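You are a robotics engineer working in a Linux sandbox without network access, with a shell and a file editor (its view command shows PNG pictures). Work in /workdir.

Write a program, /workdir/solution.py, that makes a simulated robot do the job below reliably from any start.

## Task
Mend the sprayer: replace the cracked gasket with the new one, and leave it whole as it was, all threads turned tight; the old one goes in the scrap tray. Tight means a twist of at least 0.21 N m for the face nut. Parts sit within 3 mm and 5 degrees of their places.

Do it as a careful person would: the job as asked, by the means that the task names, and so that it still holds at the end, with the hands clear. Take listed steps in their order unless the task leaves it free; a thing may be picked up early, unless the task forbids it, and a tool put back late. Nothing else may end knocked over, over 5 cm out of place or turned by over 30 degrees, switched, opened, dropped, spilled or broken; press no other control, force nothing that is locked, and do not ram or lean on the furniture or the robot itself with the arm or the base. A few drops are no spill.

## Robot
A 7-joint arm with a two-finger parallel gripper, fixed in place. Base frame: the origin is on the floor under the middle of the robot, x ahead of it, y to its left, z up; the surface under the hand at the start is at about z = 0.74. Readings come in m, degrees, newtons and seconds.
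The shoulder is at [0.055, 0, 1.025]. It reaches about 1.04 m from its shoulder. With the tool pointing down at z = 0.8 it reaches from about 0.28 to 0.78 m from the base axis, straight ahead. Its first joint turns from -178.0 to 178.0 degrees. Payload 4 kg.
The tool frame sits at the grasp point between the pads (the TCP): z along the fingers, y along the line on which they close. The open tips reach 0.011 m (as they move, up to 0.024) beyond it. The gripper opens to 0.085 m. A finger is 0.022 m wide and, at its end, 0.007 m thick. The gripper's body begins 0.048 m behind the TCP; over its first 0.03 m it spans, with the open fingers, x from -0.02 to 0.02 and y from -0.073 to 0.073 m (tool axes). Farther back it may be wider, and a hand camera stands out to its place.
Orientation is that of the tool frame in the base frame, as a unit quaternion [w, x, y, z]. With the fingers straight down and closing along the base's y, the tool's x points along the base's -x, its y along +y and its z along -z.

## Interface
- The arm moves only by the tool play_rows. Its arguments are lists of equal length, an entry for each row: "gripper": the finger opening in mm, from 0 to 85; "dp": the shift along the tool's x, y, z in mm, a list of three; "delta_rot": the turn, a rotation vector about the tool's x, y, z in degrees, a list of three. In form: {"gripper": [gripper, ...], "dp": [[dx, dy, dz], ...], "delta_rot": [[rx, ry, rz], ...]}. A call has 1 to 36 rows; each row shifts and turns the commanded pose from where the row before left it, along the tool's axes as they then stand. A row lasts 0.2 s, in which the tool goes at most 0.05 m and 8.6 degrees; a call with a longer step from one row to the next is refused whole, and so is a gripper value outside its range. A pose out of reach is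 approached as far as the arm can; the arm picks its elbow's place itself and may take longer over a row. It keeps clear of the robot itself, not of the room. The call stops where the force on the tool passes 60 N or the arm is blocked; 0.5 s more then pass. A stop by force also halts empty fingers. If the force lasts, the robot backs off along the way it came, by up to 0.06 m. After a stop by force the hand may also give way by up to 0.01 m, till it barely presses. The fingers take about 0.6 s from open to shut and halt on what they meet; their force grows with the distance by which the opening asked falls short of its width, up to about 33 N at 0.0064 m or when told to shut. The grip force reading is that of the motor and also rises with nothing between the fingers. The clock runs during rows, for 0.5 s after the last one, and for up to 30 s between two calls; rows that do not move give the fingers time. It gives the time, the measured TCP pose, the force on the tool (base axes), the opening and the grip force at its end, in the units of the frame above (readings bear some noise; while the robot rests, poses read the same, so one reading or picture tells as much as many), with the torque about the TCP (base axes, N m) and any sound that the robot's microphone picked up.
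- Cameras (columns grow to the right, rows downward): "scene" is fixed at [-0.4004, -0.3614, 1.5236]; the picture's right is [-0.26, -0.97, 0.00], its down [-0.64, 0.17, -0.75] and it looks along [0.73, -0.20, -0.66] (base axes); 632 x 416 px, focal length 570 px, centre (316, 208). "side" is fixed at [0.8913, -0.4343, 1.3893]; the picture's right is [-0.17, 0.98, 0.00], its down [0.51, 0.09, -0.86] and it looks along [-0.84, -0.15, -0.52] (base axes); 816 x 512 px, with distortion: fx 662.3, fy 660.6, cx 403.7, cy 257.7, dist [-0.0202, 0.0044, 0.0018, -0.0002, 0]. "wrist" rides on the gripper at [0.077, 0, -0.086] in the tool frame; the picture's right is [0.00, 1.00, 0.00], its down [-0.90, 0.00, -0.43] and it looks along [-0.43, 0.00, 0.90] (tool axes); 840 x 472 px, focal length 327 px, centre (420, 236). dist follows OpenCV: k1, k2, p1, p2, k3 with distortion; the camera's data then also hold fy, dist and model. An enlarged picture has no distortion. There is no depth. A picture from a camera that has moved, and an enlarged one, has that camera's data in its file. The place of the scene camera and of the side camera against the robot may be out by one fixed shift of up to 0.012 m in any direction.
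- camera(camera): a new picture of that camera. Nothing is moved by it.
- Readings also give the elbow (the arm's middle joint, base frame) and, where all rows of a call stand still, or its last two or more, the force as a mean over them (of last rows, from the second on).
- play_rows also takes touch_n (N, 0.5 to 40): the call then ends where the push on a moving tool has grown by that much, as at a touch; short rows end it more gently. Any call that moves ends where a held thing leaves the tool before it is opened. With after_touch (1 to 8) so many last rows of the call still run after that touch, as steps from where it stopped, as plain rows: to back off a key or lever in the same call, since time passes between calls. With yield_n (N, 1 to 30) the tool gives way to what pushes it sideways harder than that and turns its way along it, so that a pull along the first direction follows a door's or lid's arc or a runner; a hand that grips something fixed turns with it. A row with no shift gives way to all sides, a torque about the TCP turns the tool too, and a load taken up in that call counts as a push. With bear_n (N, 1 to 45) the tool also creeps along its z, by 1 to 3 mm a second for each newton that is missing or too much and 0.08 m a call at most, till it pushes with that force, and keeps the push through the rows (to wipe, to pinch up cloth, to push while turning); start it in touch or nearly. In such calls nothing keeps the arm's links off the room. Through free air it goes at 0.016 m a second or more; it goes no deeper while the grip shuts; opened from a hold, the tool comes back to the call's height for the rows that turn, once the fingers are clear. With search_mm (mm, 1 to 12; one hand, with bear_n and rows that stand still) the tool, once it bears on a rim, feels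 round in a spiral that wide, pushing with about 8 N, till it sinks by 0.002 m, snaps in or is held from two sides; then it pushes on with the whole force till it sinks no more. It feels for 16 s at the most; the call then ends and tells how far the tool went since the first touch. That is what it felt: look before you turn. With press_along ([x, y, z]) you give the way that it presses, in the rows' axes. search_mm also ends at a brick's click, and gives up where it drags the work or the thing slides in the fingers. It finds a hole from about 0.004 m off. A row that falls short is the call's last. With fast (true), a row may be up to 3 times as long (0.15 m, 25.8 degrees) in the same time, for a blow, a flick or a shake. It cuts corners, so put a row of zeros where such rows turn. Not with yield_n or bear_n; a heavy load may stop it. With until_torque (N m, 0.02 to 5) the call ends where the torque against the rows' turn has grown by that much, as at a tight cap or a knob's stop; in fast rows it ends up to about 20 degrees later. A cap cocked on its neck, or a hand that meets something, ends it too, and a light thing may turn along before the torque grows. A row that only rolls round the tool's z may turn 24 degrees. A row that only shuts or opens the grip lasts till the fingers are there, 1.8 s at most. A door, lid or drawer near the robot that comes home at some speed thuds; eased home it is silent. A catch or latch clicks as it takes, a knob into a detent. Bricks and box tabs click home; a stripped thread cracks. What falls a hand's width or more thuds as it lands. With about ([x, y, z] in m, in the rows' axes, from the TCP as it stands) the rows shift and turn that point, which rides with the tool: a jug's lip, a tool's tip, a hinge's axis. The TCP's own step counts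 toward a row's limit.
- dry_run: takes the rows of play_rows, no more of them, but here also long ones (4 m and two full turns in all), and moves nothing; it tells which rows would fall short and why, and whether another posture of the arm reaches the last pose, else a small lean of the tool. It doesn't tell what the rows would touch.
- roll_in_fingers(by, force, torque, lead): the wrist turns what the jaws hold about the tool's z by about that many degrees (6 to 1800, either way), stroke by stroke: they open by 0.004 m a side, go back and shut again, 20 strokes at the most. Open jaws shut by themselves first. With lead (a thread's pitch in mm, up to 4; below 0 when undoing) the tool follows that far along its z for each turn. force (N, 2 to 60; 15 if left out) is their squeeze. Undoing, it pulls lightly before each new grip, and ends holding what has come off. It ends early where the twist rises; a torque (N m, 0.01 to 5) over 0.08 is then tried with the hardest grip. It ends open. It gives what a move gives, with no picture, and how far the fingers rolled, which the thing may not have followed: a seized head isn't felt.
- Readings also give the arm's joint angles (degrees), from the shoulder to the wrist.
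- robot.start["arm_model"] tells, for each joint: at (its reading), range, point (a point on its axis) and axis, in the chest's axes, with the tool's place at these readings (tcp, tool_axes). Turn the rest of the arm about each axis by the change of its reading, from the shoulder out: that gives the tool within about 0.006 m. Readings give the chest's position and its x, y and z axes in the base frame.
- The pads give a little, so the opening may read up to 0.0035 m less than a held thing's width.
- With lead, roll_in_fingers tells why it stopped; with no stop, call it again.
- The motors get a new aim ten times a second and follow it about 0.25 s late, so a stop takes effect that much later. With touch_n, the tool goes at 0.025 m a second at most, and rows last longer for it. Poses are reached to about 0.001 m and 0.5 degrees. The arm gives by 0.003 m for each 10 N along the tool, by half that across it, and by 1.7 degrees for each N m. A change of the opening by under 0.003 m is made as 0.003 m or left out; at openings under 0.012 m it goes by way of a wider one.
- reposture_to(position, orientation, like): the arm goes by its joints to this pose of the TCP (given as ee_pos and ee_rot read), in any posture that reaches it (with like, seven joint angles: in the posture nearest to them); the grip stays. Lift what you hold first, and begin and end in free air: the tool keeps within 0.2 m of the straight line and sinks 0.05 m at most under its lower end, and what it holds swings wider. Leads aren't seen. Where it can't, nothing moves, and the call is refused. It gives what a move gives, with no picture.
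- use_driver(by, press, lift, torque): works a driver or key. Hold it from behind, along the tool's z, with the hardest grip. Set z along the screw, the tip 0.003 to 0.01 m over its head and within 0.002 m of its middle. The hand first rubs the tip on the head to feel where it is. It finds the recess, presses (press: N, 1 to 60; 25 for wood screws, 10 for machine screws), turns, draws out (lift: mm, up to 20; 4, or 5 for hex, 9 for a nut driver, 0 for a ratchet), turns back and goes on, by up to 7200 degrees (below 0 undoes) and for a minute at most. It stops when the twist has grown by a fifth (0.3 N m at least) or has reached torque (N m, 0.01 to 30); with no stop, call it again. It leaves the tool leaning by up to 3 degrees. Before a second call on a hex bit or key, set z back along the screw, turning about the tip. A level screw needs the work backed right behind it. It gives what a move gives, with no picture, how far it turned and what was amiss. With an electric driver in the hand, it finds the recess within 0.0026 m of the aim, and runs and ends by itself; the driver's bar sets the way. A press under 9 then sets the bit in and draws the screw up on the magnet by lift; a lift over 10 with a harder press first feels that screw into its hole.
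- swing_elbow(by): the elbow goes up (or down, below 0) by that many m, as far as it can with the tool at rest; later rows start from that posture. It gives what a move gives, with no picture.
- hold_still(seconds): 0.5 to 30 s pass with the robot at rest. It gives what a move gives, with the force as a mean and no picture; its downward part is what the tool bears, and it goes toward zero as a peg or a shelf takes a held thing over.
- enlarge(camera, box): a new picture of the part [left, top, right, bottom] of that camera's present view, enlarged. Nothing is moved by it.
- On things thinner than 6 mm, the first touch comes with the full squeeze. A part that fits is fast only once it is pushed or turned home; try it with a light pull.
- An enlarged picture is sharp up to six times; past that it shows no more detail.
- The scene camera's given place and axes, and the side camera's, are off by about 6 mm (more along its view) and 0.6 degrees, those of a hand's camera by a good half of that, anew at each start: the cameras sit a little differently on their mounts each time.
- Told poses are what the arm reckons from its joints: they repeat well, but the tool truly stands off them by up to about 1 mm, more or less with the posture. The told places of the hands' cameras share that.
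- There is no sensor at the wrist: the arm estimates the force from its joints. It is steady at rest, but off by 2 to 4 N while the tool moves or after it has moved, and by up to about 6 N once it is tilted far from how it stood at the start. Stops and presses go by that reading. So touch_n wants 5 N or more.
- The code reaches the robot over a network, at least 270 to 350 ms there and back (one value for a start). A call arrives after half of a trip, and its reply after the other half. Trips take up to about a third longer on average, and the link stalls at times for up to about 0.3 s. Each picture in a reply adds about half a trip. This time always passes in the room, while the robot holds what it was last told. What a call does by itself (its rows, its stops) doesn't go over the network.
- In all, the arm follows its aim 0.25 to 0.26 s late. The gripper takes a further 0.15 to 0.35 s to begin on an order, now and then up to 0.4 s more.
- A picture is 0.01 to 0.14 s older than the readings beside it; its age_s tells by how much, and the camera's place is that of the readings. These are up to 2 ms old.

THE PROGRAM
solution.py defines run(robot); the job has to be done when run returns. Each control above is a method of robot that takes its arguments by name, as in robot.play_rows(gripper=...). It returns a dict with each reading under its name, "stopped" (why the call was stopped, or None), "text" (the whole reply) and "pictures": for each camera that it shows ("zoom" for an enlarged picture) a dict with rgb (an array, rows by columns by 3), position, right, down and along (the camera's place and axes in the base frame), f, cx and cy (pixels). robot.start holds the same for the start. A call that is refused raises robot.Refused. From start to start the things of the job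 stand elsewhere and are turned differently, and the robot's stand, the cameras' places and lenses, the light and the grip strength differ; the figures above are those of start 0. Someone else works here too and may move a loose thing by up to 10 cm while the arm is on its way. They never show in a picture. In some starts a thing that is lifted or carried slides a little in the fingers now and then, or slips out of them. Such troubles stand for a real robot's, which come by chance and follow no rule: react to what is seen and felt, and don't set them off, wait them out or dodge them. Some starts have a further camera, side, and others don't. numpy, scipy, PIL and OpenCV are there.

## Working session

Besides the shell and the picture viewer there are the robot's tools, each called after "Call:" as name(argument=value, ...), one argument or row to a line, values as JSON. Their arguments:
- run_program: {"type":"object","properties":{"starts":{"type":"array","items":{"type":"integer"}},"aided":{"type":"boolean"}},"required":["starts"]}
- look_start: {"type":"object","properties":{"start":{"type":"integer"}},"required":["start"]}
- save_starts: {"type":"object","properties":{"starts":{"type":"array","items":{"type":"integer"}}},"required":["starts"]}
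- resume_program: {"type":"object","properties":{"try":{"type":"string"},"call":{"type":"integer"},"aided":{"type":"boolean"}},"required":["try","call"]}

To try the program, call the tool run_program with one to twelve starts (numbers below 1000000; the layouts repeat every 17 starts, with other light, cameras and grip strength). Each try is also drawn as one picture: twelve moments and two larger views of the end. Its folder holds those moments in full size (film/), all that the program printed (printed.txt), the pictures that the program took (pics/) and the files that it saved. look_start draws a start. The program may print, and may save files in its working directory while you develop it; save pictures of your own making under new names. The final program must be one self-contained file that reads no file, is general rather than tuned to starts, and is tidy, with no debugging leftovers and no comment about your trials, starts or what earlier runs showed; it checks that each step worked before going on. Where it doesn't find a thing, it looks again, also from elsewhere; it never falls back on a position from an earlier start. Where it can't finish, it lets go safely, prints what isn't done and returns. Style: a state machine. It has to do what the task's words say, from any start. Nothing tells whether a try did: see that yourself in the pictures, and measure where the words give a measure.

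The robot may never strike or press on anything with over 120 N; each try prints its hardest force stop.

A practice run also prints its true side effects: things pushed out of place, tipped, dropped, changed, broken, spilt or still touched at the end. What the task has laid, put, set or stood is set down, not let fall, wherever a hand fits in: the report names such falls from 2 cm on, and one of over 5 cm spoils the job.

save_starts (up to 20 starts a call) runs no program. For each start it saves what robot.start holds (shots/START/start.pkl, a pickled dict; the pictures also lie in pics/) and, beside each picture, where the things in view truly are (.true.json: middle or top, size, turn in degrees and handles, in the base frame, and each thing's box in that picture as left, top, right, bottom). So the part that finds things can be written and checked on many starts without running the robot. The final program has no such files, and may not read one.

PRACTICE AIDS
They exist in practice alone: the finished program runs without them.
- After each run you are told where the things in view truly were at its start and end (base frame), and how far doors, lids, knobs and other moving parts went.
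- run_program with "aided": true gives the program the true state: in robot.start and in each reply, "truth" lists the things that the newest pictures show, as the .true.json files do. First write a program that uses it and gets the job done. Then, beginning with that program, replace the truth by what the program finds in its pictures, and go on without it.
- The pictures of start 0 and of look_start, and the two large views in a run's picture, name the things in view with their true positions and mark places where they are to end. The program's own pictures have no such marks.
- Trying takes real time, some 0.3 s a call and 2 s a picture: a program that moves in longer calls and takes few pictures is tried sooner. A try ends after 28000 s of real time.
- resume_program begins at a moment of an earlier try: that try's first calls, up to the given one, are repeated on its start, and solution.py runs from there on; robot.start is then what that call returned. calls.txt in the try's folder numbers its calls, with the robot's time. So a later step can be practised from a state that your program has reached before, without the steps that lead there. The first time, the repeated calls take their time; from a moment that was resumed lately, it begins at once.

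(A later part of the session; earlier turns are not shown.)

```bash
cd /workdir/dev && wc -l p*.py && cat p1_model.py
```

```text
  248 p1_model.py
  256 p2_vision.py
  141 p3_bench.py
  215 p4_robot.py
  536 p5_job.py
 1396 total
"""Mend the sprayer: replace its cracked gasket and screw it together again.

The sprayer is a head with an upright stem that carries, from below, a gasket, a flow disc, a spray
face and a nut. A state machine takes the stack off, puts the cracked gasket into the scrap tray,
builds the stack again on the new gasket and tightens the nut. Everything is located with the wrist
camera, which is calibrated on the sprayer first. Lengths are in metres, angles in degrees.
"""
from collections import Counter
from enum import Enum, auto
from itertools import product
from typing import NamedTuple

import cv2
import numpy as np
from scipy.optimize import least_squares
from scipy.spatial.transform import Rotation

# ---------------------------------------------------------------------------------------------
# The things of the job
# ---------------------------------------------------------------------------------------------


class Colour(NamedTuple):
    """Logarithms of red/green, blue/green and brightness, all relative to the bench's wood."""
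    tint: tuple
    spread: tuple
    light: tuple = (-9.0, 9.0)
    glare: float = 0.0   # how much a washed-out pixel counts as this colour


WOOD = Colour((0.0, 0.0), (0.12, 0.16), (-1.2, 0.6))
BRASS = Colour((0.05, -0.56), (0.22, 0.28), glare=0.5)
BLUE = Colour((-0.55, 0.82), (0.32, 0.38))
RED = Colour((0.83, 0.07), (0.32, 0.32))
YELLOW = Colour((0.12, -1.12), (0.3, 0.66))
STEEL = Colour((-0.15, 0.26), (0.19, 0.17), (-0.65, 9.0))
GREY = Colour((-0.13, 0.22), (0.15, 0.15), (-1.6, -0.15))


class Marks(NamedTuple):
    """Small dark marks that only one side of a part has: spray holes, or the shadow of a neck."""
    band: tuple      # radii between which they lie
    share: float     # how much of that band they cover at the least
    upper: bool      # whether they are on the upper side


class Part(NamedTuple):
    """A flat ring that goes on the stem."""
    name: str
    radius: float
    thick: float
    side: float      # how far down from the top it keeps its full radius
    seat: float      # height of its underside above the head
    circles: tuple   # radii of the further edges on its top, the hole first
    band: tuple      # radii between which the top has the part's colour
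    colour: Colour
    marks: Marks = None
    soft: bool = False


OLD = Part("cracked gasket", 0.026, 0.008, 0.008, 0.0, (0.01035,), (0.013, 0.024), GREY, soft=True)
NEW = Part("new gasket", 0.026, 0.008, 0.008, 0.0, (0.01035,), (0.013, 0.024), RED, soft=True)
DISC = Part("flow disc", 0.0236, 0.009, 0.009, 0.008, (0.0046,), (0.007, 0.0215), STEEL,
            Marks((0.015, 0.017), 0.13, True))
FACE = Part("spray face", 0.029, 0.014, 0.014, 0.017, (0.0046, 0.0245), (0.0257, 0.028), BLUE,
            Marks((0.017, 0.021), 0.25, True))
NUT = Part("face nut", 0.015, 0.015, 0.011, 0.031, (0.00425,), (0.006, 0.0135), BRASS,
           Marks((0.007, 0.01), 0.07, False))
PARTS = (OLD, NEW, DISC, FACE, NUT)
WORN = (OLD, DISC, FACE, NUT)
MENDED = (NEW, DISC, FACE, NUT)

BENCH_ABOUT = 0.74          # the bench's height until it has been felt
HEAD_HEIGHT = 0.100         # head above the bench
STEM_HEIGHT = 0.043         # stem's tip above the head
THREAD_LENGTH = 0.0075      # how far the nut travels on its thread
PITCH = 0.00125
TIGHT = 0.21                # N m
TRAY_SIZE = np.array([0.140, 0.110])
TRAY_FLOOR, TRAY_RIM = 0.004, 0.024
SPRAYER_OUTLINE = ((0.035, 0.133), (0.014, 0.146))     # radius and height of the stack, and of the stem
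LEVER_REACH, LEVER_HEIGHT = 0.07, 0.085

# ---------------------------------------------------------------------------------------------
# Geometry
# ---------------------------------------------------------------------------------------------

UP = np.array([0.0, 0.0, 1.0])
SHOULDER = np.array([0.055, 0.0, 1.025])
UPPER_ARM, FOREARM = 0.4208, 0.3143
WRIST_BEHIND = 0.3095       # from the TCP back to the wrist joint
WRIST_NEAR, WRIST_FAR = 0.29, 0.727     # from the shoulder, the elbow neither folded nor straight
WRIST_BEND, WRIST_TURN = 111, 140       # ranges of the last two joints, with a margin
CAMERA_AT = np.array([0.0768, 0.0, -0.0855])
CAMERA_AXES = np.array([[0.0, -0.9023, -0.4310], [1.0, 0.0, 0.0], [0.0, -0.4310, 0.9023]])


class Pose(NamedTuple):
    """A part's middle and the axis out of its upper side."""
    centre: np.ndarray
    axis: np.ndarray

    @property
    def tilt(self):
        return angle_between(self.axis, UP)

    @property
    def on_edge(self):
        return abs(self.axis[2]) < 0.5

    @property
    def upside_down(self):
        return self.axis[2] <= -0.5


def unit(vector):
    return vector / np.maximum(np.linalg.norm(vector, axis=-1, keepdims=True), 1e-12)


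def wrap(angle):
    return (angle + 180.0) % 360.0 - 180.0


def angle_between(a, b):
    return np.degrees(np.arccos(np.clip(a @ b, -1.0, 1.0)))


def apart(a, b):
    """Distance on the ground plan."""
    return np.linalg.norm(np.asarray(a)[..., :2] - np.asarray(b)[..., :2], axis=-1)


def at_height(point, z):
    return np.array([point[0], point[1], z])


def level(angle):
    """The level unit vector of this heading."""
    return np.array([np.cos(np.radians(angle)), np.sin(np.radians(angle)), 0.0])


def heading(point):
    return np.degrees(np.arctan2(point[1] - SHOULDER[1], point[0] - SHOULDER[0]))


def yaw_of(axes):
    return np.degrees(np.arctan2(axes[1, 0], axes[0, 0]))


def turned(axis, angle):
    return Rotation.from_rotvec(np.asarray(axis) * np.radians(angle)).as_matrix()


def swung(a, b):
    """The shortest rotation from direction a to direction b."""
    return turned(unit(np.cross(a, b)), angle_between(a, b))


def rotation_vector(matrix):
    return Rotation.from_matrix(matrix).as_rotvec(degrees=True)


def pointing_down(yaw):
    """Tool axes with the fingers straight down and the camera towards this heading."""
    return np.column_stack([level(yaw), np.cross(-UP, level(yaw)), -UP])


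def wrist_angles(position, axes):
    """The last two joints' angles for this pose, the elbow up; infinite if it is out of reach."""
    wrist = position - WRIST_BEHIND * axes[:, 2] - SHOULDER
    span = np.linalg.norm(wrist)
    if np.hypot(*wrist[:2]) < WRIST_NEAR or span > WRIST_FAR:
        return np.inf, np.inf
    dip = np.degrees(np.arccos((span ** 2 + FOREARM ** 2 - UPPER_ARM ** 2) / (2 * span * FOREARM)))
    forearm = turned(unit(np.cross(UP, wrist)), dip) @ unit(wrist)
    hinge = unit(np.cross(axes[:, 2], forearm))
    return angle_between(forearm, axes[:, 2]), angle_between(hinge, axes[:, 1])


def reachable(position, axes, turn=180):
    bent, spun = wrist_angles(position, axes)
    return bent < WRIST_BEND and spun <= turn


def leaning_out(position, axes, angle):
    """The axes with the fingers swung away from the robot."""
    return turned(level(heading(position) - 90.0), angle) @ axes


def within_reach(position, axes):
    """The axes, leaning out or in no more than it takes to reach this position."""
    leans = (leaning_out(position, axes, angle) for angle in sorted(range(-45, 46), key=abs))
    return next((lean for lean in leans if reachable(position, lean)), axes)


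def finger_reach(gap):
    """How far the tips stand beyond the TCP: the fingers swing on parallel links."""
    return np.sqrt(0.0575 ** 2 - (gap / 2 - 0.0055) ** 2) - 0.0333


def lattice(xs, ys, zs):
    return np.array(list(product(xs, ys, zs)), float)


def steps(half, step):
    """Values from -half to half, with zero among them."""
    count = int(round(half / step))
    return np.arange(-count, count + 1) * step


def finger_points(gap, tip):
    """Outline of the finger on the tool's +y side, with its links."""
    return np.vstack([
        lattice((-0.011, 0.0, 0.011), (gap / 2, gap / 2 + 0.008), (tip,)),
        lattice((-0.012, 0.012), (gap / 2, gap / 2 + 0.014), (tip - 0.014,)),
        lattice((-0.017, 0.017), (gap / 2, gap / 2 + 0.026), (tip - 0.04,)),
        lattice((-0.02, 0.02), (0.02, 0.073), (-0.048,))])


def hand_points(gap, tip):
    """Outline of the whole hand in the tool frame."""
    finger = finger_points(gap, tip)
    ring = np.array([level(angle) for angle in range(0, 360, 30)])
    return np.vstack([
        finger, finger * [1, -1, 1], 0.043 * ring - 0.08 * UP, 0.052 * ring - 0.15 * UP,
        0.055 * ring - 0.25 * UP, lattice((-0.07, -0.05), steps(0.025, 0.025), (-0.062,)),
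        CAMERA_AT + lattice(steps(0.017, 0.017), steps(0.02, 0.02), (0.014, -0.015)),
        lattice((0.085,), steps(0.045, 0.045), (-0.15,))])


def rim(centre, axis, radius, count):
    """Points round a circle and their outward directions; centre and axis may be arrays of many."""
    axis = np.asarray(axis)
    first = unit(np.cross(axis, [0.6, 0.8, 0.001]))[..., None, :]
    second = np.cross(axis[..., None, :], first)
    angle = np.linspace(0, 2 * np.pi, count, endpoint=False)[:, None]
    outward = np.cos(angle) * first + np.sin(angle) * second
    return np.asarray(centre)[..., None, :] + radius * outward, outward


# Axes that a part may have when it has come to rest on something, the upright one first.
LEANS = np.array([turned(level(direction), tilt) @ UP
                  for tilt, count in ((0, 1), (9, 6), (18, 12), (28, 16))
                  for direction in np.linspace(0, 360, count, endpoint=False)])

ON_EDGE = np.array([level(direction) for direction in range(0, 180, 10)])
```

```bash
cd /workdir/dev && cat p5_job.py
```

```text
# ---------------------------------------------------------------------------------------------
# The job
# ---------------------------------------------------------------------------------------------


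class State(Enum):
    SURVEY = auto()
    CALIBRATE = auto()
    NEXT = auto()
    FIND = auto()
    UNSCREW = auto()
    PICK = auto()
    CARRY = auto()
    PARK = auto()
    SCRAP = auto()
    FIT = auto()
    SCREW = auto()
    TIGHTEN = auto()
    INSPECT = auto()
    RECOVER = auto()
    END = auto()


MAX_VISITS = 16     # of one state for one part
MAX_KNOCKS = 3
SLANT = 45          # the most that the hand leans


def grip_position(part, pose, axes):
    """Where the TCP goes so that the shut fingertips end just short of the part's far side.

    Slanting fingers take it with the corner that reaches farthest.
    """
    near = -pose.axis * np.sign(pose.axis @ axes[:, 2])
    half_tip = 0.011 * axes[:, 0] * np.sign(axes[:, 0] @ near)
    spare = 0.0015 + 0.5 * (part.thick - part.side)
    rise = min(half_tip @ near, part.side - spare - 0.005)
    aside = half_tip * (1 - (rise + 1e-9) / (half_tip @ near + 1e-9))
    tips = pose.centre + near * (spare + rise - part.thick / 2) + aside
    return tips - axes[:, 2] * finger_reach(2 * part.radius)


def resting(axis):
    """The axis that a part so turned is given on the bench: upright, on edge or upside down."""
    return UP if axis[2] > 0.3 else unit(axis * [1, 1, 0]) if axis[2] > -0.85 else -UP


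class Job:
    """The state machine: each state is a method that returns the next state."""

    def __init__(self, robot):
        self.robot = robot
        self.hand = Hand(robot)
        self.eye = Eye(robot, self.hand)
        self.bench = Bench()
        self.stack = list(WORN)     # what sits on the stem, from below
        self.poses = {}             # where each part was seen last
        self.part = None            # the part in work
        self.calibrated = self.scrapped = self.tight = self.inspected = False
        self.fallen = set()         # parts that may have tumbled
        self.failed = []            # where, and along which line, the fingers did not get through
        self.visits = Counter()

    def run(self):
        state = State.SURVEY
        while state is not State.END:
            self.visits[state, self.part] += 1
            try:
                if self.visits[state, self.part] > MAX_VISITS or self.hand.knocks >= MAX_KNOCKS:
                    raise Impasse("too many attempts have failed")
                state = getattr(self, state.name.lower())()
            except (Mishap, Impasse, self.robot.Refused) as trouble:
                print(f"{state.name}: {trouble}")
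                state = State.END if isinstance(trouble, Impasse) else State.RECOVER
        self.withdraw()
        self.report()

    # ----- moving about

    @property
    def safe_z(self):
        """A height of the TCP at which the fingers and their load pass over the stem."""
        return self.bench.tip + 0.042

    def go(self, position, axes=None):
        axes = pointing_down(heading(position)) if axes is None else axes
        aslant = max(axes[2, 2], self.hand.axes[2, 2]) > -0.9
        self.hand.travel(position, axes, self.safe_z + 0.04 * aslant)

    def go_over(self, point):
        self.go(at_height(point, self.safe_z))

    def rise(self):
        self.hand.move(at_height(self.hand.position, max(self.safe_z, self.hand.position[2])))

    def look_out(self, direction):
        """Take up a high, outward-looking stand in this direction."""
        position = at_height(SHOULDER + 0.5 * level(direction), self.bench.z + 0.36)
        axes = leaning_out(position, pointing_down(direction), 30)
        while abs(wrap(direction - heading(self.hand.position))) > 70:
            self.look_out(heading(self.hand.position) + np.copysign(60, wrap(direction - heading(self.hand.position))))
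        self.go(position, axes)

    def look_round(self):
        """Take an overview, and bring the map of the bench and the tray's place up to date."""
        view = self.eye.overview()
        self.bench.update(view)
        self.bench.tray = find_tray(view, self.bench.z) or self.bench.tray
        return view

    def overviews(self, point):
        """Overviews from over a point, then from ever farther stands round the sprayer."""
        self.go_over(point)
        yield self.look_round()
        direction = heading(self.bench.stem)
        for distance, turn in ((0.64, 0), (0.6, 22), (0.6, -22), (0.45, 0)):
            self.go(at_height(SHOULDER + distance * level(direction + turn), self.bench.z + 0.3))
            yield self.look_round()
        for turn in (0, -20, 30):
            self.look_out(direction + turn)
            yield self.look_round()

    def clearest(self, part, centre, options):
        """Of these (cost, position, axes) for a hand at the part, the one with the most room."""
        options = [option for option in options if reachable(*option[1:], WRIST_TURN)]
        if not options:
            raise Impasse(f"the hand cannot reach the {part.name}'s place")
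        heights = self.bench.heights(part, centre)
        opening = 2 * part.radius + FINGER_ROOM
        outline = hand_points(opening, finger_reach(2 * part.radius))

        def cost(option):
            bias, position, axes = option
            points = position + outline @ axes.T
            clash = np.maximum(heights[cell_of(points)] - points[:, 2], 0).sum()
            failed = sum(apart(position, there) < 0.02 and abs(axes[:, 1] @ across) > 0.93
                         for there, across in self.failed)
            return bias + 400 * clash + 30 * failed

        return min(options, key=cost)[1:]

    def plan_grip(self, part, pose):
        """The hand's pose for the grip. Taken aslant, a part that is not upright gets a quarter turn."""
        def facing(axis, turn=0.0, lean=0.0):
            return swung(UP, axis) @ pointing_down(heading(pose.centre) + turn) @ turned((0, 1, 0), lean)

        if self.bench.on_stem(part, pose.centre):
            return grip_position(part, pose, facing(pose.axis)), facing(pose.axis)
        options = []
        for side, turn, lean in product((1, -1), range(-180, 180, 10), (-SLANT, *steps(25, 5), SLANT)):
            axes = facing(side * pose.axis, turn, lean)
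            if angle_between(axes[:, 2], -UP) < SLANT + 4:
                tilt_left = angle_between(resting(pointing_down(0) @ (pose.axis @ axes)), UP)
                cost = abs(turn) / 60 + abs(lean) / 5 + tilt_left / 4
                options.append((cost, grip_position(part, pose, axes), axes))
        return self.clearest(part, pose.centre, options)

    def placing(self, centre, turn=0.0):
        """The hand's pose that brings its load to rest, as far as the arm reaches, with its middle here."""
        grip, axes = self.hand.grip, pointing_down(heading(centre) + turn)
        axes = swung(axes @ grip.axis, resting(axes @ grip.axis)) @ axes
        axes = within_reach(centre - axes @ grip.centre, axes)
        return centre - axes @ grip.centre, axes

    def settle(self, position, axes):
        """Take out what the hand stands beside this pose, by the camera's steadier reading."""
        self.eye.close_up(self.hand.position)
        if apart(self.hand.position, position) > 0.0003:
            self.hand.move(at_height(position, self.hand.position[2]), axes)

    def take_hold(self, part, pose):
        """Look at the part once more from close by, bring the open fingers down round it and grip it."""
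        hand = self.hand
        position, axes = self.plan_grip(part, pose)
        self.failed.append((position, axes[:, 1]))
        hand.opening = 2 * part.radius + FINGER_ROOM
        if not self.bench.on_stem(part, pose.centre):
            self.go(position + 0.05 * UP, axes)
            seen = self.eye.check(part, pose)
            if not seen:
                raise Mishap(f"the {part.name} is no longer there")
            if part in self.fallen and self.eye.shows_underside(part, seen):
                self.poses[part] = turned_over(part, seen)
                raise Mishap(f"the {part.name} lies upside down")
            position, pose = position + seen.centre - pose.centre, seen
        self.go(position + 0.03 * UP, axes)
        if hand.move(position, axes, step=0.004, touch=8) and hand.position[2] > position[2] + 0.002:
            raise Mishap(f"the fingers met something on their way to the {part.name}")
        self.settle(position, axes)
        hand.grasp(part)
        hand.grip = Pose((pose.centre - position) @ axes, pose.axis @ axes)
        self.failed.pop()
        if pose.tilt < 45:
            self.fallen.discard(part)

    def lift(self):
        """Draw the load straight up, lightly; tells whether it came free."""
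        part, (centre, _) = self.hand.load, self.hand.held_pose()
        threaded = self.bench.on_stem(part, centre)
        height = max(self.bench.tip + part.thick / 2 + 0.004 - centre[2], 0.008) if threaded else 0.025
        if self.hand.move(self.hand.position + height * UP, step=0.005, touch=12):
            return False
        if part in self.stack:
            self.stack.remove(part)
        return True

    def set_down(self, floor):
        """Lay the load on this point, let go and see that it lies there."""
        part, hand = self.hand.load, self.hand
        rest = Pose(floor, resting(pointing_down(0) @ hand.grip.axis))
        centre = floor + UP * (part.radius if rest.on_edge else part.thick / 2)

        def option(turn):
            position, axes = self.placing(centre, turn)
            askew = abs(angle_between(axes @ hand.grip.axis, UP) - rest.tilt)
            return askew + (abs(abs(turn) - 90) / 5 if rest.on_edge else abs(turn) / 60), position, axes

        position, axes = self.clearest(part, centre, [option(turn) for turn in steps(120, 15)])
        self.go(position + 0.035 * UP, axes)
        self.eye.check_grip()
        hand.move(centre - axes @ hand.grip.centre - 0.004 * UP, axes, step=0.002, touch=6)
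        held = hand.held_pose()
        if held.centre[2] > centre[2] + 0.012:
            self.failed.append((position, axes[:, 1]))
            raise Mishap(f"something is in the way of the {part.name}")
        self.poses[part] = Pose(at_height(held.centre, centre[2]), resting(held.axis))
        self.bench.occupy(part, held.centre)
        hand.release(part)
        hand.move(hand.position + 0.05 * UP)
        pose = self.eye.check(part, self.poses[part], 0.008)
        if not pose:
            raise Mishap(f"the {part.name} does not lie where it was put")
        self.poses[part] = pose

    # ----- judging

    @property
    def building(self):
        """Whether the part in work is the next to go on the stem."""
        return self.scrapped and self.part in MENDED[len(self.stack):][:1]

    def seated(self, part, pose):
        off = pose.centre - self.bench.seat(part) if pose else np.ones(3)
        return np.hypot(*off[:2]) < 0.002 and abs(off[2]) < (0.001 if part is NUT else 0.0018) and pose.tilt < 3

    def see_on_stem(self, part):
        """From over the sprayer: the part's pose if it is anywhere on the stem, else None."""
        self.hand.opening = max(self.hand.opening, 0.06)
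        self.go_over(self.bench.stem)
        seat = self.bench.seat(part)
        view = self.eye.close_up(seat + 0.006 * UP, 0.046)
        play, heights = part.circles[0] - 0.003, np.arange(-0.002, self.bench.tip + 0.012 - seat[2], 0.0015)
        pose = (fit_part(view, part, around(view, seat, 0.002, 0.004))
                or fit_part(view, part, seat + lattice(steps(play, 0.002), steps(play, 0.002), heights),
                            LEANS[:19], 10, 0.002))
        return pose if pose and self.bench.on_stem(part, pose.centre) else None

    # ----- states

    def survey(self):
        """Find the sprayer with the wrist camera, looking first where the fixed cameras show blue."""
        top = self.bench.head + FACE.seat + FACE.thick
        hints = [heading(centre) for name, picture in self.robot.start["pictures"].items() if name != "wrist"
                 for centre in sightings(View(picture, wood_tint(picture["rgb"])), FACE, top, 1)]
        for direction in hints + [heading(self.hand.position) + turn for turn in (0, 35, -35, 70)]:
            self.look_out(direction)
            self.eye.wood = None
            view = self.look_round()
            for centre in sightings(view, FACE, top, 4):
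                close = self.eye.close_up(centre, 0.05)
                pose = close and fit_part(close, FACE, around(close, centre, 0.01, 0.02), tilt_play=1)
                if pose and pose.tilt < 5 and abs(pose.centre[2] - centre[2]) < 0.025:
                    self.bench.stem = close.on_plane(close.project(pose.centre), centre[2])
                    for gasket in sightings(view, NEW, self.bench.z + TRAY_RIM, 1):
                        self.poses[NEW] = Pose(gasket, UP)
                    return State.CALIBRATE
        return State.END

    def calibrate(self):
        """See the nut from six stands and feel its top: that fixes the camera's mount and the stem."""
        hand, bench, stands, seen = self.hand, self.bench, [], []
        self.eye.mount = np.zeros(6)
        for turn, height in ((-80, 0.04), (0, 0.04), (80, 0.04), (80, 0.0), (-80, 0.0), (0, 0.0)):
            self.go(at_height(bench.stem, self.safe_z + height), pointing_down(heading(bench.stem) + turn))
            view = self.eye.close_up(bench.seat(NUT))
            pose = fit_part(view, NUT, around(view, bench.seat(NUT), 0.014, 0.02), tilt_play=0.2)
            if pose:
                stands.append((view.origin, view.axes))
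                seen.append(view.local(pose.centre))
        if len(seen) < 5:
            raise Mishap("the nut was not seen from all sides")
        _, bench.stem, _ = solve_mount(stands, seen, bench.seat(NUT)[2])
        hand.fingers(0.0)
        hand.move(bench.seat(NUT) + (NUT.thick / 2 + finger_reach(0.0) + 0.012) * UP)
        if not hand.sink(0.03):
            raise Mishap("the top of the nut was not felt")
        self.eye.close_up(bench.seat(NUT))
        bench.z = hand.position[2] - finger_reach(0.0) - NUT.thick - NUT.seat - HEAD_HEIGHT
        self.rise()
        self.eye.mount, bench.stem, misfit = solve_mount(stands, seen, bench.seat(NUT)[2])
        if misfit > 2.5:
            raise Mishap("the views of the nut do not agree")
        self.poses.update({part: Pose(bench.seat(part), UP) for part in WORN})
        hand.fingers(WIDE_OPEN)
        self.go(at_height(bench.stem - 0.06 * level(heading(bench.stem)), bench.z + 0.3))
        bench.find_lever(self.look_round())
        self.calibrated = True
        return State.NEXT

    def next(self):
        """Choose the part to work on from how far the job is."""
        if OLD in self.stack:
            self.part = self.stack[-1]
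        elif not self.scrapped:
            self.part = OLD
        elif len(self.stack) < len(MENDED):
            self.part = MENDED[len(self.stack)]
        else:
            return State.INSPECT if self.tight else State.TIGHTEN
        return State.FIND

    def locate(self, part):
        """Look for a part where it was last, then on the stem, then all over the bench."""
        last = self.poses.get(part)
        self.hand.opening = WIDE_OPEN
        if last and not self.bench.on_stem(part, last.centre):
            self.go_over(last.centre)
            self.look_round()
            pose = self.eye.check(part, last, 0.01)
        else:
            pose = self.see_on_stem(part)
        if pose:
            return pose
        fits = []
        for view in self.overviews(last.centre if last else self.bench.stem):
            fits += filter(None, (self.eye.search(part, centre, self.bench.z)
                                  for centre in self.bench.candidates(view, part)))
            if any(fit.sure for fit in fits):
                break
        else:
            pose = self.see_on_stem(part)
        return pose or (max(fits, key=lambda fit: fit.edges).pose if fits else None)

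    def find(self):
        part = self.part
        pose = self.locate(part)
        if not pose:
            raise Impasse(f"the {part.name} is nowhere to be seen")
        self.poses[part] = pose
        if not self.bench.on_stem(part, pose.centre):
            return State.PICK
        if self.building and self.seated(part, pose) and part not in self.fallen:
            self.stack.append(part)
            return State.NEXT
        if part is not NUT:
            return State.PICK
        return State.SCREW if self.building and pose.tilt < 3 else State.UNSCREW

    def unscrew(self):
        """Undo the nut by the length of its thread, until a light pull takes it off the stem."""
        hand, pose = self.hand, self.poses[NUT]
        self.take_hold(NUT, Pose(at_height(self.bench.stem, pose.centre[2]), UP))
        start, thread = hand.position, self.bench.seat(NUT)[2] + THREAD_LENGTH - pose.centre[2]
        if thread < PITCH:
            if self.lift():
                return State.CARRY
            hand.move(start)
        stopped = ""
        while not stopped and hand.position[2] - start[2] < max(thread, PITCH):
            stopped = hand.roll(-1080, force=30, torque=1.0)
        if "still held" in stopped:
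            hand.load = NUT
            if self.lift():
                return State.CARRY
        hand.release(NUT)
        return State.FIND

    def pick(self):
        self.take_hold(self.part, self.poses[self.part])
        if not self.lift():
            self.hand.release(self.part)
            raise Mishap(f"the {self.part.name} is caught")
        return State.CARRY

    def carry(self):
        """See that the part is in the hand, and choose where it goes."""
        if not self.eye.check_grip() or not self.well_held():
            return State.PARK
        return State.SCRAP if self.part is OLD else State.FIT if self.building else State.PARK

    def park(self):
        """Lay the part on bare wood near the sprayer."""
        gasket = self.poses[NEW].centre if NEW in self.poses and NEW not in self.stack else None
        aslant = angle_between(self.hand.grip.axis, -UP) > 25
        cost = self.bench.free_places(gasket, aslant)
        for there, _ in self.failed:
            cost[apart(CELLS, there) < 0.05] = np.inf
        if np.isinf(cost.min()):
            self.look_out(heading(self.bench.stem))
            self.look_round()
            return State.PARK
        place = at_height(CELLS.reshape(-1, 2)[cost.argmin()], self.bench.z)
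        self.go_over(place)
        self.look_round()
        if np.isinf(self.bench.free_places(gasket, aslant)[cell_of(place)]):
            return State.PARK
        self.set_down(place)
        return State.NEXT if self.poses[self.part].tilt < 45 else State.FIND

    def scrap(self):
        """Lay the cracked gasket in the middle of the tray."""
        bench = self.bench
        last, bench.tray = bench.tray, None
        for _ in self.overviews(last.centre - 0.02 * level(heading(last.centre)) if last else bench.stem):
            if bench.tray:
                break
        if not bench.tray:
            raise Impasse("the tray is nowhere to be seen")
        if apart(bench.tray.centre, self.hand.position) > 0.05:
            return State.SCRAP
        self.set_down(bench.tray.centre)
        self.look_round()
        self.scrapped = bench.tray.margin(self.poses[OLD].centre) > OLD.radius
        return State.NEXT

    def fit(self):
        """Thread the part on the stem and lower it as far as it goes."""
        part, hand, bench = self.part, self.hand, self.bench
        over = at_height(bench.stem, bench.tip + part.thick / 2 + 0.006)
        for height in (0.012, 0.0, 0.0, 0.0):
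            self.go(*self.placing(over + height * UP))
            if not self.eye.check_grip() or not self.well_held():
                return State.PARK
            if height == 0 and apart(hand.held_pose().centre, over) < 0.0004:
                break
        home = bench.seat(part) + THREAD_LENGTH * UP * (part is NUT)
        if not hand.move(*self.placing(home + 0.009 * UP), step=0.002, touch=6):
            self.settle(*self.placing(home))
            hand.move(*self.placing(home - 0.003 * UP), step=0.002, touch=6)
        if hand.held_pose().centre[2] > home[2] + 0.003:
            hand.pause(8, bear_n=8, search_mm=3, press_along=(-UP @ hand.axes).tolist())
        if hand.held_pose().centre[2] - part.thick / 2 > bench.tip - 0.002:
            raise Mishap(f"the {part.name} did not go on the stem")
        self.poses[part] = hand.held_pose()
        if part is NUT:
            return State.SCREW
        hand.release(part)
        return State.FIND

    def well_held(self):
        """Whether the load sits so that it can go on the stem; the nut must turn about the tool's axis."""
        (x, _, z), lean = self.hand.grip.centre, angle_between(self.hand.grip.axis, -UP)
        depth = finger_reach(self.hand.gap) - z
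        if self.part is NUT:
            return abs(x) < 0.0008 and lean < 2.5 and 0.001 < depth < 0.007
        return abs(x) < 0.009 and lean < 15 and depth < self.part.thick / 2 + 0.002

    def screw(self):
        """Run the nut down its thread."""
        hand = self.hand
        if not hand.load:
            self.take_hold(NUT, Pose(at_height(self.bench.stem, self.poses[NUT].centre[2]), UP))
            hand.sink(0.003)
        start = hand.position[2]
        while start - hand.position[2] < THREAD_LENGTH + 0.0015 and not hand.roll(1080, force=25, torque=0.35):
            pass
        hand.release(NUT)
        before, self.poses[NUT] = self.poses[NUT], self.see_on_stem(NUT) or self.poses[NUT]
        stuck = before.centre[2] - self.poses[NUT].centre[2] < PITCH / 2
        return State.UNSCREW if stuck and not self.seated(NUT, self.poses[NUT]) else State.FIND

    def tighten(self):
        """Turn the nut on until it stays behind and its corners wedge the fingers apart.

        The highest twist that it bears meanwhile is set against the reading of the open hand.
        """
        hand = self.hand
        self.take_hold(NUT, Pose(self.bench.seat(NUT), UP))
        twists, gaps = np.array([(hand.turn(3), hand.gap) for _ in range(30)]).T
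        hand.release(NUT)
        idle = np.mean([hand.turn(3) for _ in range(6)])
        twist = np.convolve(twists, np.ones(4) / 4, "valid").max() - idle
        wedged = (gaps - np.minimum.accumulate(gaps)).max() > 0.001
        print(f"TIGHTEN: the nut bears {twist:.2f} N m")
        self.tight = wedged and twist > TIGHT + 0.12
        return State.NEXT

    def inspect(self):
        """A last look at the sprayer and into the tray."""
        if not all(self.seated(part, self.see_on_stem(part)) for part in (NUT, FACE)):
            return State.END
        pose = self.locate(OLD)
        self.scrapped = bool(pose) and self.bench.tray.margin(pose.centre) > OLD.radius
        self.inspected = self.scrapped
        return State.END if self.scrapped else State.NEXT

    def recover(self):
        """Get the hand clear, then take the work up again from what is seen."""
        self.fallen.add(self.part)
        if self.hand.load and not self.lift():
            self.hand.release(self.hand.load)
        if not self.hand.load:
            self.hand.fingers(max(self.hand.gap, 2 * self.part.radius + FINGER_ROOM) if self.part else WIDE_OPEN)
        self.rise()
        self.hand.raise_elbow()
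        if not self.calibrated:
            return State.SURVEY
        if self.hand.load:
            return State.CARRY
        return State.NEXT if len(self.stack) == len(MENDED) and self.scrapped else State.FIND

    # ----- the end

    def withdraw(self):
        """Lay down what is still held and take the open hand up and away."""
        for _ in range(3):
            try:
                if self.hand.load:
                    self.park()
                if not self.hand.load:
                    self.hand.fingers(max(self.hand.gap, 0.07))
                    self.hand.move(at_height(self.hand.position, max(self.hand.position[2], self.safe_z + 0.08)))
                    return
            except (Mishap, Impasse, self.robot.Refused) as trouble:
                print(f"END: {trouble}")

    def report(self):
        undone = [] if self.scrapped else ["the cracked gasket is not in the scrap tray"]
        undone += [f"the {part.name} is not fitted" for part in MENDED if OLD in self.stack or part not in self.stack]
        undone += [] if self.tight else ["the nut is not tightened"]
        undone += [] if self.inspected or undone else ["the last look did not show every part in its place"]
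        print("Not done: " + "; ".join(undone) + "." if undone else "Done: the sprayer is mended.")


def run(robot):
    Job(robot).run()
```

```bash
cd /workdir/dev && cat p4_robot.py p3_bench.py
```

```text
# ---------------------------------------------------------------------------------------------
# The hand and its camera
# ---------------------------------------------------------------------------------------------

WIDE_OPEN = 0.085
FINGER_ROOM = 0.016     # by how much the open fingers are wider than a part
SOFT_SQUEEZE = 0.0055   # by how much they are narrower than a rubber ring that gives


class Mishap(Exception):
    """A step did not work; the state machine recovers from it."""


class Impasse(Exception):
    """The job cannot be taken any further."""


class Hand:
    """The arm and the gripper, moved by poses in the base frame."""

    def __init__(self, robot):
        self.robot = robot
        self.opening = WIDE_OPEN
        self.load = None    # the part between the fingers
        self.grip = None    # its pose in the tool frame
        self.bias = np.zeros(3)     # of the position's reading against the camera's steadier one
        self.knocks = 0
        self.note(robot.start)

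    def note(self, reply):
        """Take over the readings; returns why the call stopped, if it did."""
        self.position = np.array(reply["ee_pos"]) - self.bias
        self.axes = Rotation.from_quat(np.roll(reply["ee_rot"], -1)).as_matrix()
        self.gap, self.twist, self.wrist = reply["finger_gap"], reply["moment"][2], reply["joint angles"][6]
        stopped = reply["stopped"] or ""
        if self.load and ("left the tool" in stopped or not self.spans(self.load)):
            part, self.load = self.load, None
            raise Mishap(f"the {part.name} slipped out of the fingers")
        return stopped

    def spans(self, part):
        """Whether the fingers are held apart by something as wide as this part."""
        return self.gap > self.opening + 0.001 and -0.006 < self.gap - 2 * part.radius < 0.003

    def play(self, shifts, turns, **options):
        return self.note(self.robot.play_rows(
            gripper=[1000 * self.opening] * len(shifts), dp=(1000 * np.array(shifts)).tolist(),
            delta_rot=np.array(turns).tolist(), **options))

    def pause(self, rows=3, **options):
        return self.play(np.zeros((rows, 3)), np.zeros((rows, 3)), **options)

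    def fingers(self, opening):
        self.opening = min(opening, WIDE_OPEN)
        self.pause()

    def turn(self, angle):
        """Turn slowly about the fingers' axis, clockwise from above; returns the twist read then."""
        self.play(np.zeros((3, 3)), np.tile((0.0, 0.0, angle / 3), (3, 1)))
        return self.twist

    def way_to(self, position, axes, step):
        """Rows for a straight move; the hand spins the way that keeps its last joint in range."""
        swing = swung(self.axes[:, 2], axes[:, 2])
        spin = yaw_of((swing @ self.axes).T @ axes)
        spin += 360 * round((self.wrist - spin - wrap(heading(position) - heading(self.position))) / 360)
        swing, shift = rotation_vector(swing), position - self.position
        count = int(max(np.linalg.norm(shift) / step, np.hypot(spin, np.linalg.norm(swing)) / 8)) + 1
        way = [turned(swing, t) @ self.axes @ turned(UP, spin * t) for t in np.linspace(0, 1, count + 1)]
        return ([shift @ now / count for now in way[:-1]],
                [rotation_vector(now.T @ then) for now, then in zip(way, way[1:])])

    def move(self, position, axes=None, step=None, touch=None):
        """Go straight to a pose. With touch (N), stop at a contact and tell whether there was one."""
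        start, axes = self.position, within_reach(position, self.axes if axes is None else axes)
        shifts, turns = self.way_to(position, axes, step or (0.025 if self.load else 0.04))
        for first in range(0, len(shifts), 36):
            stopped = self.play(shifts[first:first + 36], turns[first:first + 36],
                                **({"touch_n": touch} if touch else {}))
            if stopped and touch:
                return True
            if stopped:
                self.knocks += 1
                raise Mishap(f"the arm was stopped: {stopped}")
            aim = start + (position - start) * min((first + 36) / len(shifts), 1)
            if np.linalg.norm(self.position - aim) > 0.008:
                raise Mishap("the arm fell short of its aim")
        return False

    def sink(self, depth, touch=6):
        """Creep straight down until something is felt; tells whether it was."""
        return self.move(self.position - depth * UP, step=0.002, touch=touch)

    def travel(self, position, axes, safe_z):
        """Rise to a safe height, go across, and come down; the empty hand feels its way down."""
        if apart(position, self.position) > 0.012 or angle_between(axes[:, 0], self.axes[:, 0]) > 12:
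            if self.position[2] < safe_z - 0.003:
                self.move(at_height(self.position, safe_z))
            if position[2] < safe_z:
                self.move(at_height(position, safe_z), axes)
        feeling = not self.load and position[2] < min(self.position[2], safe_z - 0.05)
        if self.move(position, axes, touch=15 if feeling else None):
            raise Mishap("the hand met something on its way down")

    def grasp(self, part):
        """Shut on a part; ease off if it is of rubber and squashes."""
        self.fingers(0.0)
        if part.soft and self.gap < 2 * part.radius - 0.004:
            self.fingers(2 * part.radius - SOFT_SQUEEZE)
        if not self.spans(part):
            raise Mishap(f"the fingers did not close on the {part.name}")
        self.load = part

    def release(self, part):
        self.load = None
        self.fingers(2 * part.radius + FINGER_ROOM - 0.002)

    def roll(self, by, **options):
        """Turn the nut stroke by stroke, following its thread; returns why it stopped."""
        self.load = None
        stopped = self.note(self.robot.roll_in_fingers(by=by, lead=1000 * PITCH * np.sign(by), **options))
        self.opening = 0.0 if "still held" in stopped else self.gap
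        return stopped

    def raise_elbow(self):
        self.note(self.robot.swing_elbow(by=0.3))

    def held_pose(self):
        return Pose(self.position + self.axes @ self.grip.centre, self.axes @ self.grip.axis)


class Eye:
    """The wrist camera."""

    def __init__(self, robot, hand):
        self.robot, self.hand = robot, hand
        self.mount = np.zeros(6)
        self.wood = None
        picture = robot.start["pictures"]["wrist"]
        self.focal, self.middle = picture["f"], (picture["cx"], picture["cy"])
        self.size = np.array(picture["rgb"].shape[1::-1])

    def view(self, picture):
        """The picture without the fingers. Its pose is steadier than the hand's own reading."""
        hand, told = self.hand, Camera.of(picture)
        hand.axes = Rotation.from_matrix(told.axes @ CAMERA_AXES.T).as_matrix()
        position = told.origin - hand.axes @ CAMERA_AT
        hand.bias, hand.position = hand.bias + 0.2 * (hand.position - position), position
        if self.wood is None:
            self.wood = wood_tint(picture["rgb"])
        view = View(picture, self.wood, self.mount)
        finger = finger_points(hand.gap, finger_reach(hand.gap))
        for side in (1, -1):
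            view.hide(hand.position + finger * [1, side, 1] @ hand.axes.T, 0.001)
        return view

    def overview(self):
        view = self.view(self.robot.camera(camera="wrist")["pictures"]["wrist"])
        if self.hand.load:
            (centre, axis), part = self.hand.held_pose(), self.hand.load
            ends = centre + np.outer((0.5, -0.5), axis * part.thick)
            view.hide(rim(ends, np.tile(axis, (2, 1)), part.radius, 16)[0].reshape(-1, 3), 0.005)
        return view

    def close_up(self, point, half=0.042):
        """An enlarged view round a point; None if the camera does not have it in its field."""
        hand = self.hand
        camera = Camera(hand.position + hand.axes @ CAMERA_AT, hand.axes @ CAMERA_AXES,
                        self.focal, self.middle, self.mount)
        pixel, reach = camera.project(point), half * camera.scale(point)
        if np.any(pixel < 5) or np.any(pixel > self.size - 5):
            return None
        box = np.clip([pixel - reach, pixel + reach], 0, self.size).astype(int)
        return self.view(self.robot.enlarge(camera="wrist", box=box.ravel().tolist())["pictures"]["zoom"])

    def check(self, part, pose, play=0.005):
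        """The part's exact pose if it is about where it is expected, else None."""
        view = self.close_up(pose.centre)
        return view and fit_part(view, part, around(view, pose.centre, play, 0.004), (pose.axis,))

    def search(self, part, centre, floor):
        """The part's fit from a rough sighting, however it rests; None if it is something else."""
        view = self.close_up(centre, 0.06)
        if not view:
            return None
        fit = (best_fit(view, part, around(view, centre, 0.009, 0.02))
               or best_fit(view, part, around(view, centre, 0.012, 0.016, 0.002), LEANS, 20, 0.002))
        if not fit or fit.pose.centre[2] < floor - 0.008:
            standing = view.on_plane(view.project(centre), floor + part.radius)
            fit = best_fit(view, part, around(view, standing, 0.024, 0.008, 0.002), ON_EDGE, 6, 0.002)
            if not fit or not -0.008 < fit.pose.centre[2] - standing[2] < 0.016:
                return None
        return None if mistaken(view, part, fit) else fit

    def shows_underside(self, part, pose):
        """Whether a part that was taken to lie upright lies the other way up."""
        if not part.marks or pose.on_edge or pose.upside_down:
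            return False
        return (mark_share(self.close_up(pose.centre), part, pose) > part.marks.share) != part.marks.upper

    def check_grip(self):
        """Measure how the load sits in the fingers, where it may have slid; tells whether it was seen."""
        hand = self.hand
        centre, axis = hand.held_pose()
        view = self.close_up(centre)
        for play, swing in ((0.003, 6), (0.016, 45)):
            centres = centre + lattice(steps(play, 0.001), (0.0,), steps(play, 0.001)) @ hand.axes.T
            axes = [turned(hand.axes[:, 1], angle) @ axis for angle in steps(swing, 3)]
            pose = fit_part(view, hand.load, centres, axes, 8)
            if pose:
                hand.grip = Pose((pose.centre - hand.position) @ hand.axes, pose.axis @ hand.axes)
                return True
        return False


# ---------------------------------------------------------------------------------------------
# The bench
# ---------------------------------------------------------------------------------------------

CELL = 0.003
CELLS = np.dstack(np.meshgrid(steps(0.96, CELL), steps(0.96, CELL), indexing="ij")) + SHOULDER[:2]
RANGE = apart(CELLS, SHOULDER)


def plan_pixels(view, z):
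    """Where each cell of the ground plan, raised to this height, falls in the picture."""
    return view.project(np.dstack([CELLS, np.full(RANGE.shape, z)]))


def distance_outside(mask):
    """For each cell of the mask, the distance to the nearest cell outside it."""
    return CELL * cv2.distanceTransform(mask.astype(np.uint8), cv2.DIST_L2, 5)


def sightings(view, part, z, count):
    """The likeliest middles of a part whose top lies near height z, by its colour alone."""
    plan = view.pick(view.likeness(part.colour), plan_pixels(view, z))
    radius = np.hypot(*np.meshgrid(*[steps(part.radius + 0.02, CELL)] * 2))
    band = (radius > part.band[0] - CELL / 2) & (radius < part.band[1] + CELL / 2)
    halo = (radius > part.radius + 0.008) & (radius < part.radius + 0.02)
    score = cv2.filter2D(plan, -1, band / band.sum() - halo / halo.sum()) * (RANGE > 0.25) * (RANGE < 0.92)
    found = []
    while len(found) < count and score.max() > 0.15:
        found.append(at_height(CELLS.reshape(-1, 2)[score.argmax()], z - part.thick / 2))
        score[apart(CELLS, found[-1]) < part.radius + 0.005] = 0
    return found


class Tray(NamedTuple):
    centre: np.ndarray
    yaw: float   # heading of its long sides

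    def margin(self, points):
        """How far these points lie inside the rim; below zero outside."""
        local = (np.asarray(points)[..., :2] - self.centre[:2]) @ turned(UP, self.yaw)[:2, :2]
        return (TRAY_SIZE / 2 - np.abs(local)).min(-1)


def find_tray(view, bench_z):
    """The rectangle of the tray's size that fits the yellow in the picture best, or None."""
    yellow = np.where(view.likeness(YELLOW) > 0.3, 1.0, -1.0) * view.open
    plan = view.pick(yellow.astype(np.float32), plan_pixels(view, bench_z + 0.8 * TRAY_RIM))
    patch = np.dstack(np.meshgrid(*[steps(0.105, CELL)] * 2, indexing="ij"))
    best, tray = 0.6, None
    for yaw in range(0, 180, 5):
        margin = Tray(np.zeros(3), yaw).margin(patch)
        shape = np.sign(margin) * (margin > -0.012)
        score = cv2.filter2D(plan, -1, shape / np.abs(shape).sum()) * (RANGE < 0.92)
        if score.max() > best:
            centre = at_height(CELLS.reshape(-1, 2)[score.argmax()], bench_z + TRAY_FLOOR)
            best, tray = score.max(), Tray(centre, yaw)
    return tray


class Bench:
    """What is known of the bench: its height, its bare wood and the things that stand on it."""

    def __init__(self):
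        self.z = BENCH_ABOUT
        self.bare = np.zeros(RANGE.shape, bool)
        self.stem = None
        self.tray = None
        self.lever = None   # the cells over which the sprayer's lever may stand

    @property
    def head(self):
        return self.z + HEAD_HEIGHT

    @property
    def tip(self):
        return self.head + STEM_HEIGHT

    def seat(self, part):
        """The middle of a part that sits in its place on the stem."""
        return at_height(self.stem, self.head + part.seat + part.thick / 2)

    def on_stem(self, part, centre):
        return apart(centre, self.stem) < part.circles[0] and centre[2] > self.head

    def update(self, view):
        pixels = plan_pixels(view, self.z)
        seen = (view.pick(view.open, pixels) > 0) & (apart(CELLS, view.origin) < 2 * (view.origin[2] - self.z))
        wood = cv2.medianBlur((view.likeness(WOOD) > 0.35).astype(np.uint8), 5)
        self.bare[seen] = view.pick(wood, pixels)[seen] > 0

    def find_lever(self, view):
        """Narrow the lever's cells down to the side on which its blue grip shows."""
        away = apart(CELLS, self.stem)
        self.lever = away < LEVER_REACH
        blue = view.pick(view.likeness(BLUE), plan_pixels(view, self.z + LEVER_HEIGHT / 2)) > 0.5
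        grip = CELLS[blue & self.lever & (away > 0.05)]
        if len(grip) > 5 and grip.std(0).max() < 0.01:
            self.lever &= apart(CELLS, grip.mean(0)) < 0.028

    def candidates(self, view, part):
        """Sightings of a part on the bench and on the sprayer's head, as far as the view is steep."""
        low = sightings(view, part, self.z + part.thick + 0.008, 4)
        high = sightings(view, part, self.seat(part)[2] + part.thick / 2, 3)
        return ([centre for centre in low if apart(centre, view.origin) < 1.4 * (view.origin[2] - self.z)]
                + [centre for centre in high if apart(centre, self.stem) < 0.04])

    def occupy(self, part, centre):
        self.bare[apart(CELLS, centre) < part.radius] = False

    def free_places(self, gasket, aslant):
        """A cost for setting a part down on each cell: near the sprayer, but clear of all things.

        A slanting hand needs more room, and a place nearer to the robot.
        """
        room, away = distance_outside(self.bare), apart(CELLS, self.stem)
        cost = away + 3 * np.maximum(0.085 - room, 0) + 3 * np.maximum(0.16 - away, 0)
        cost += 2 * np.maximum(RANGE - apart(self.stem, SHOULDER), 0)
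        cost += aslant * 10 * (np.maximum(0.25 - away, 0) + np.maximum(RANGE - 0.55, 0))
        for end in (gasket, self.tray and self.tray.centre):
            if end is not None:
                lane = np.min([apart(CELLS, point) for point in np.linspace(self.stem, end, 6)], axis=0)
                cost += 2 * np.maximum(0.1 - lane, 0)
        return np.where((room > 0.055) & (away > 0.11) & (RANGE > 0.38) & (RANGE < 0.7), cost, np.inf)

    def heights(self, part, centre):
        """A generous outline of all that stands on the bench except this part, cell by cell."""
        in_tray = self.tray.margin(CELLS) if self.tray else np.full(RANGE.shape, -1.0)
        clutter = ~self.bare & (in_tray < 0) & (apart(CELLS, centre) > part.radius + 0.008)
        large = distance_outside(distance_outside(clutter) < 0.08) < 0.08
        height = np.max([0.015 * clutter, TRAY_RIM * (np.abs(in_tray - 0.002) < 0.007),
                         LEVER_HEIGHT * self.lever, np.minimum(1.5 * distance_outside(large), 0.3)], axis=0)
        for radius, top in SPRAYER_OUTLINE:
            height = np.maximum(height, top * (apart(CELLS, self.stem) < radius))
        return self.z + height


def cell_of(points):
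    index = np.rint((np.asarray(points)[..., :2] - CELLS[0, 0]) / CELL).astype(int)
    return tuple(np.moveaxis(np.clip(index, 0, len(CELLS) - 1), -1, 0))
```

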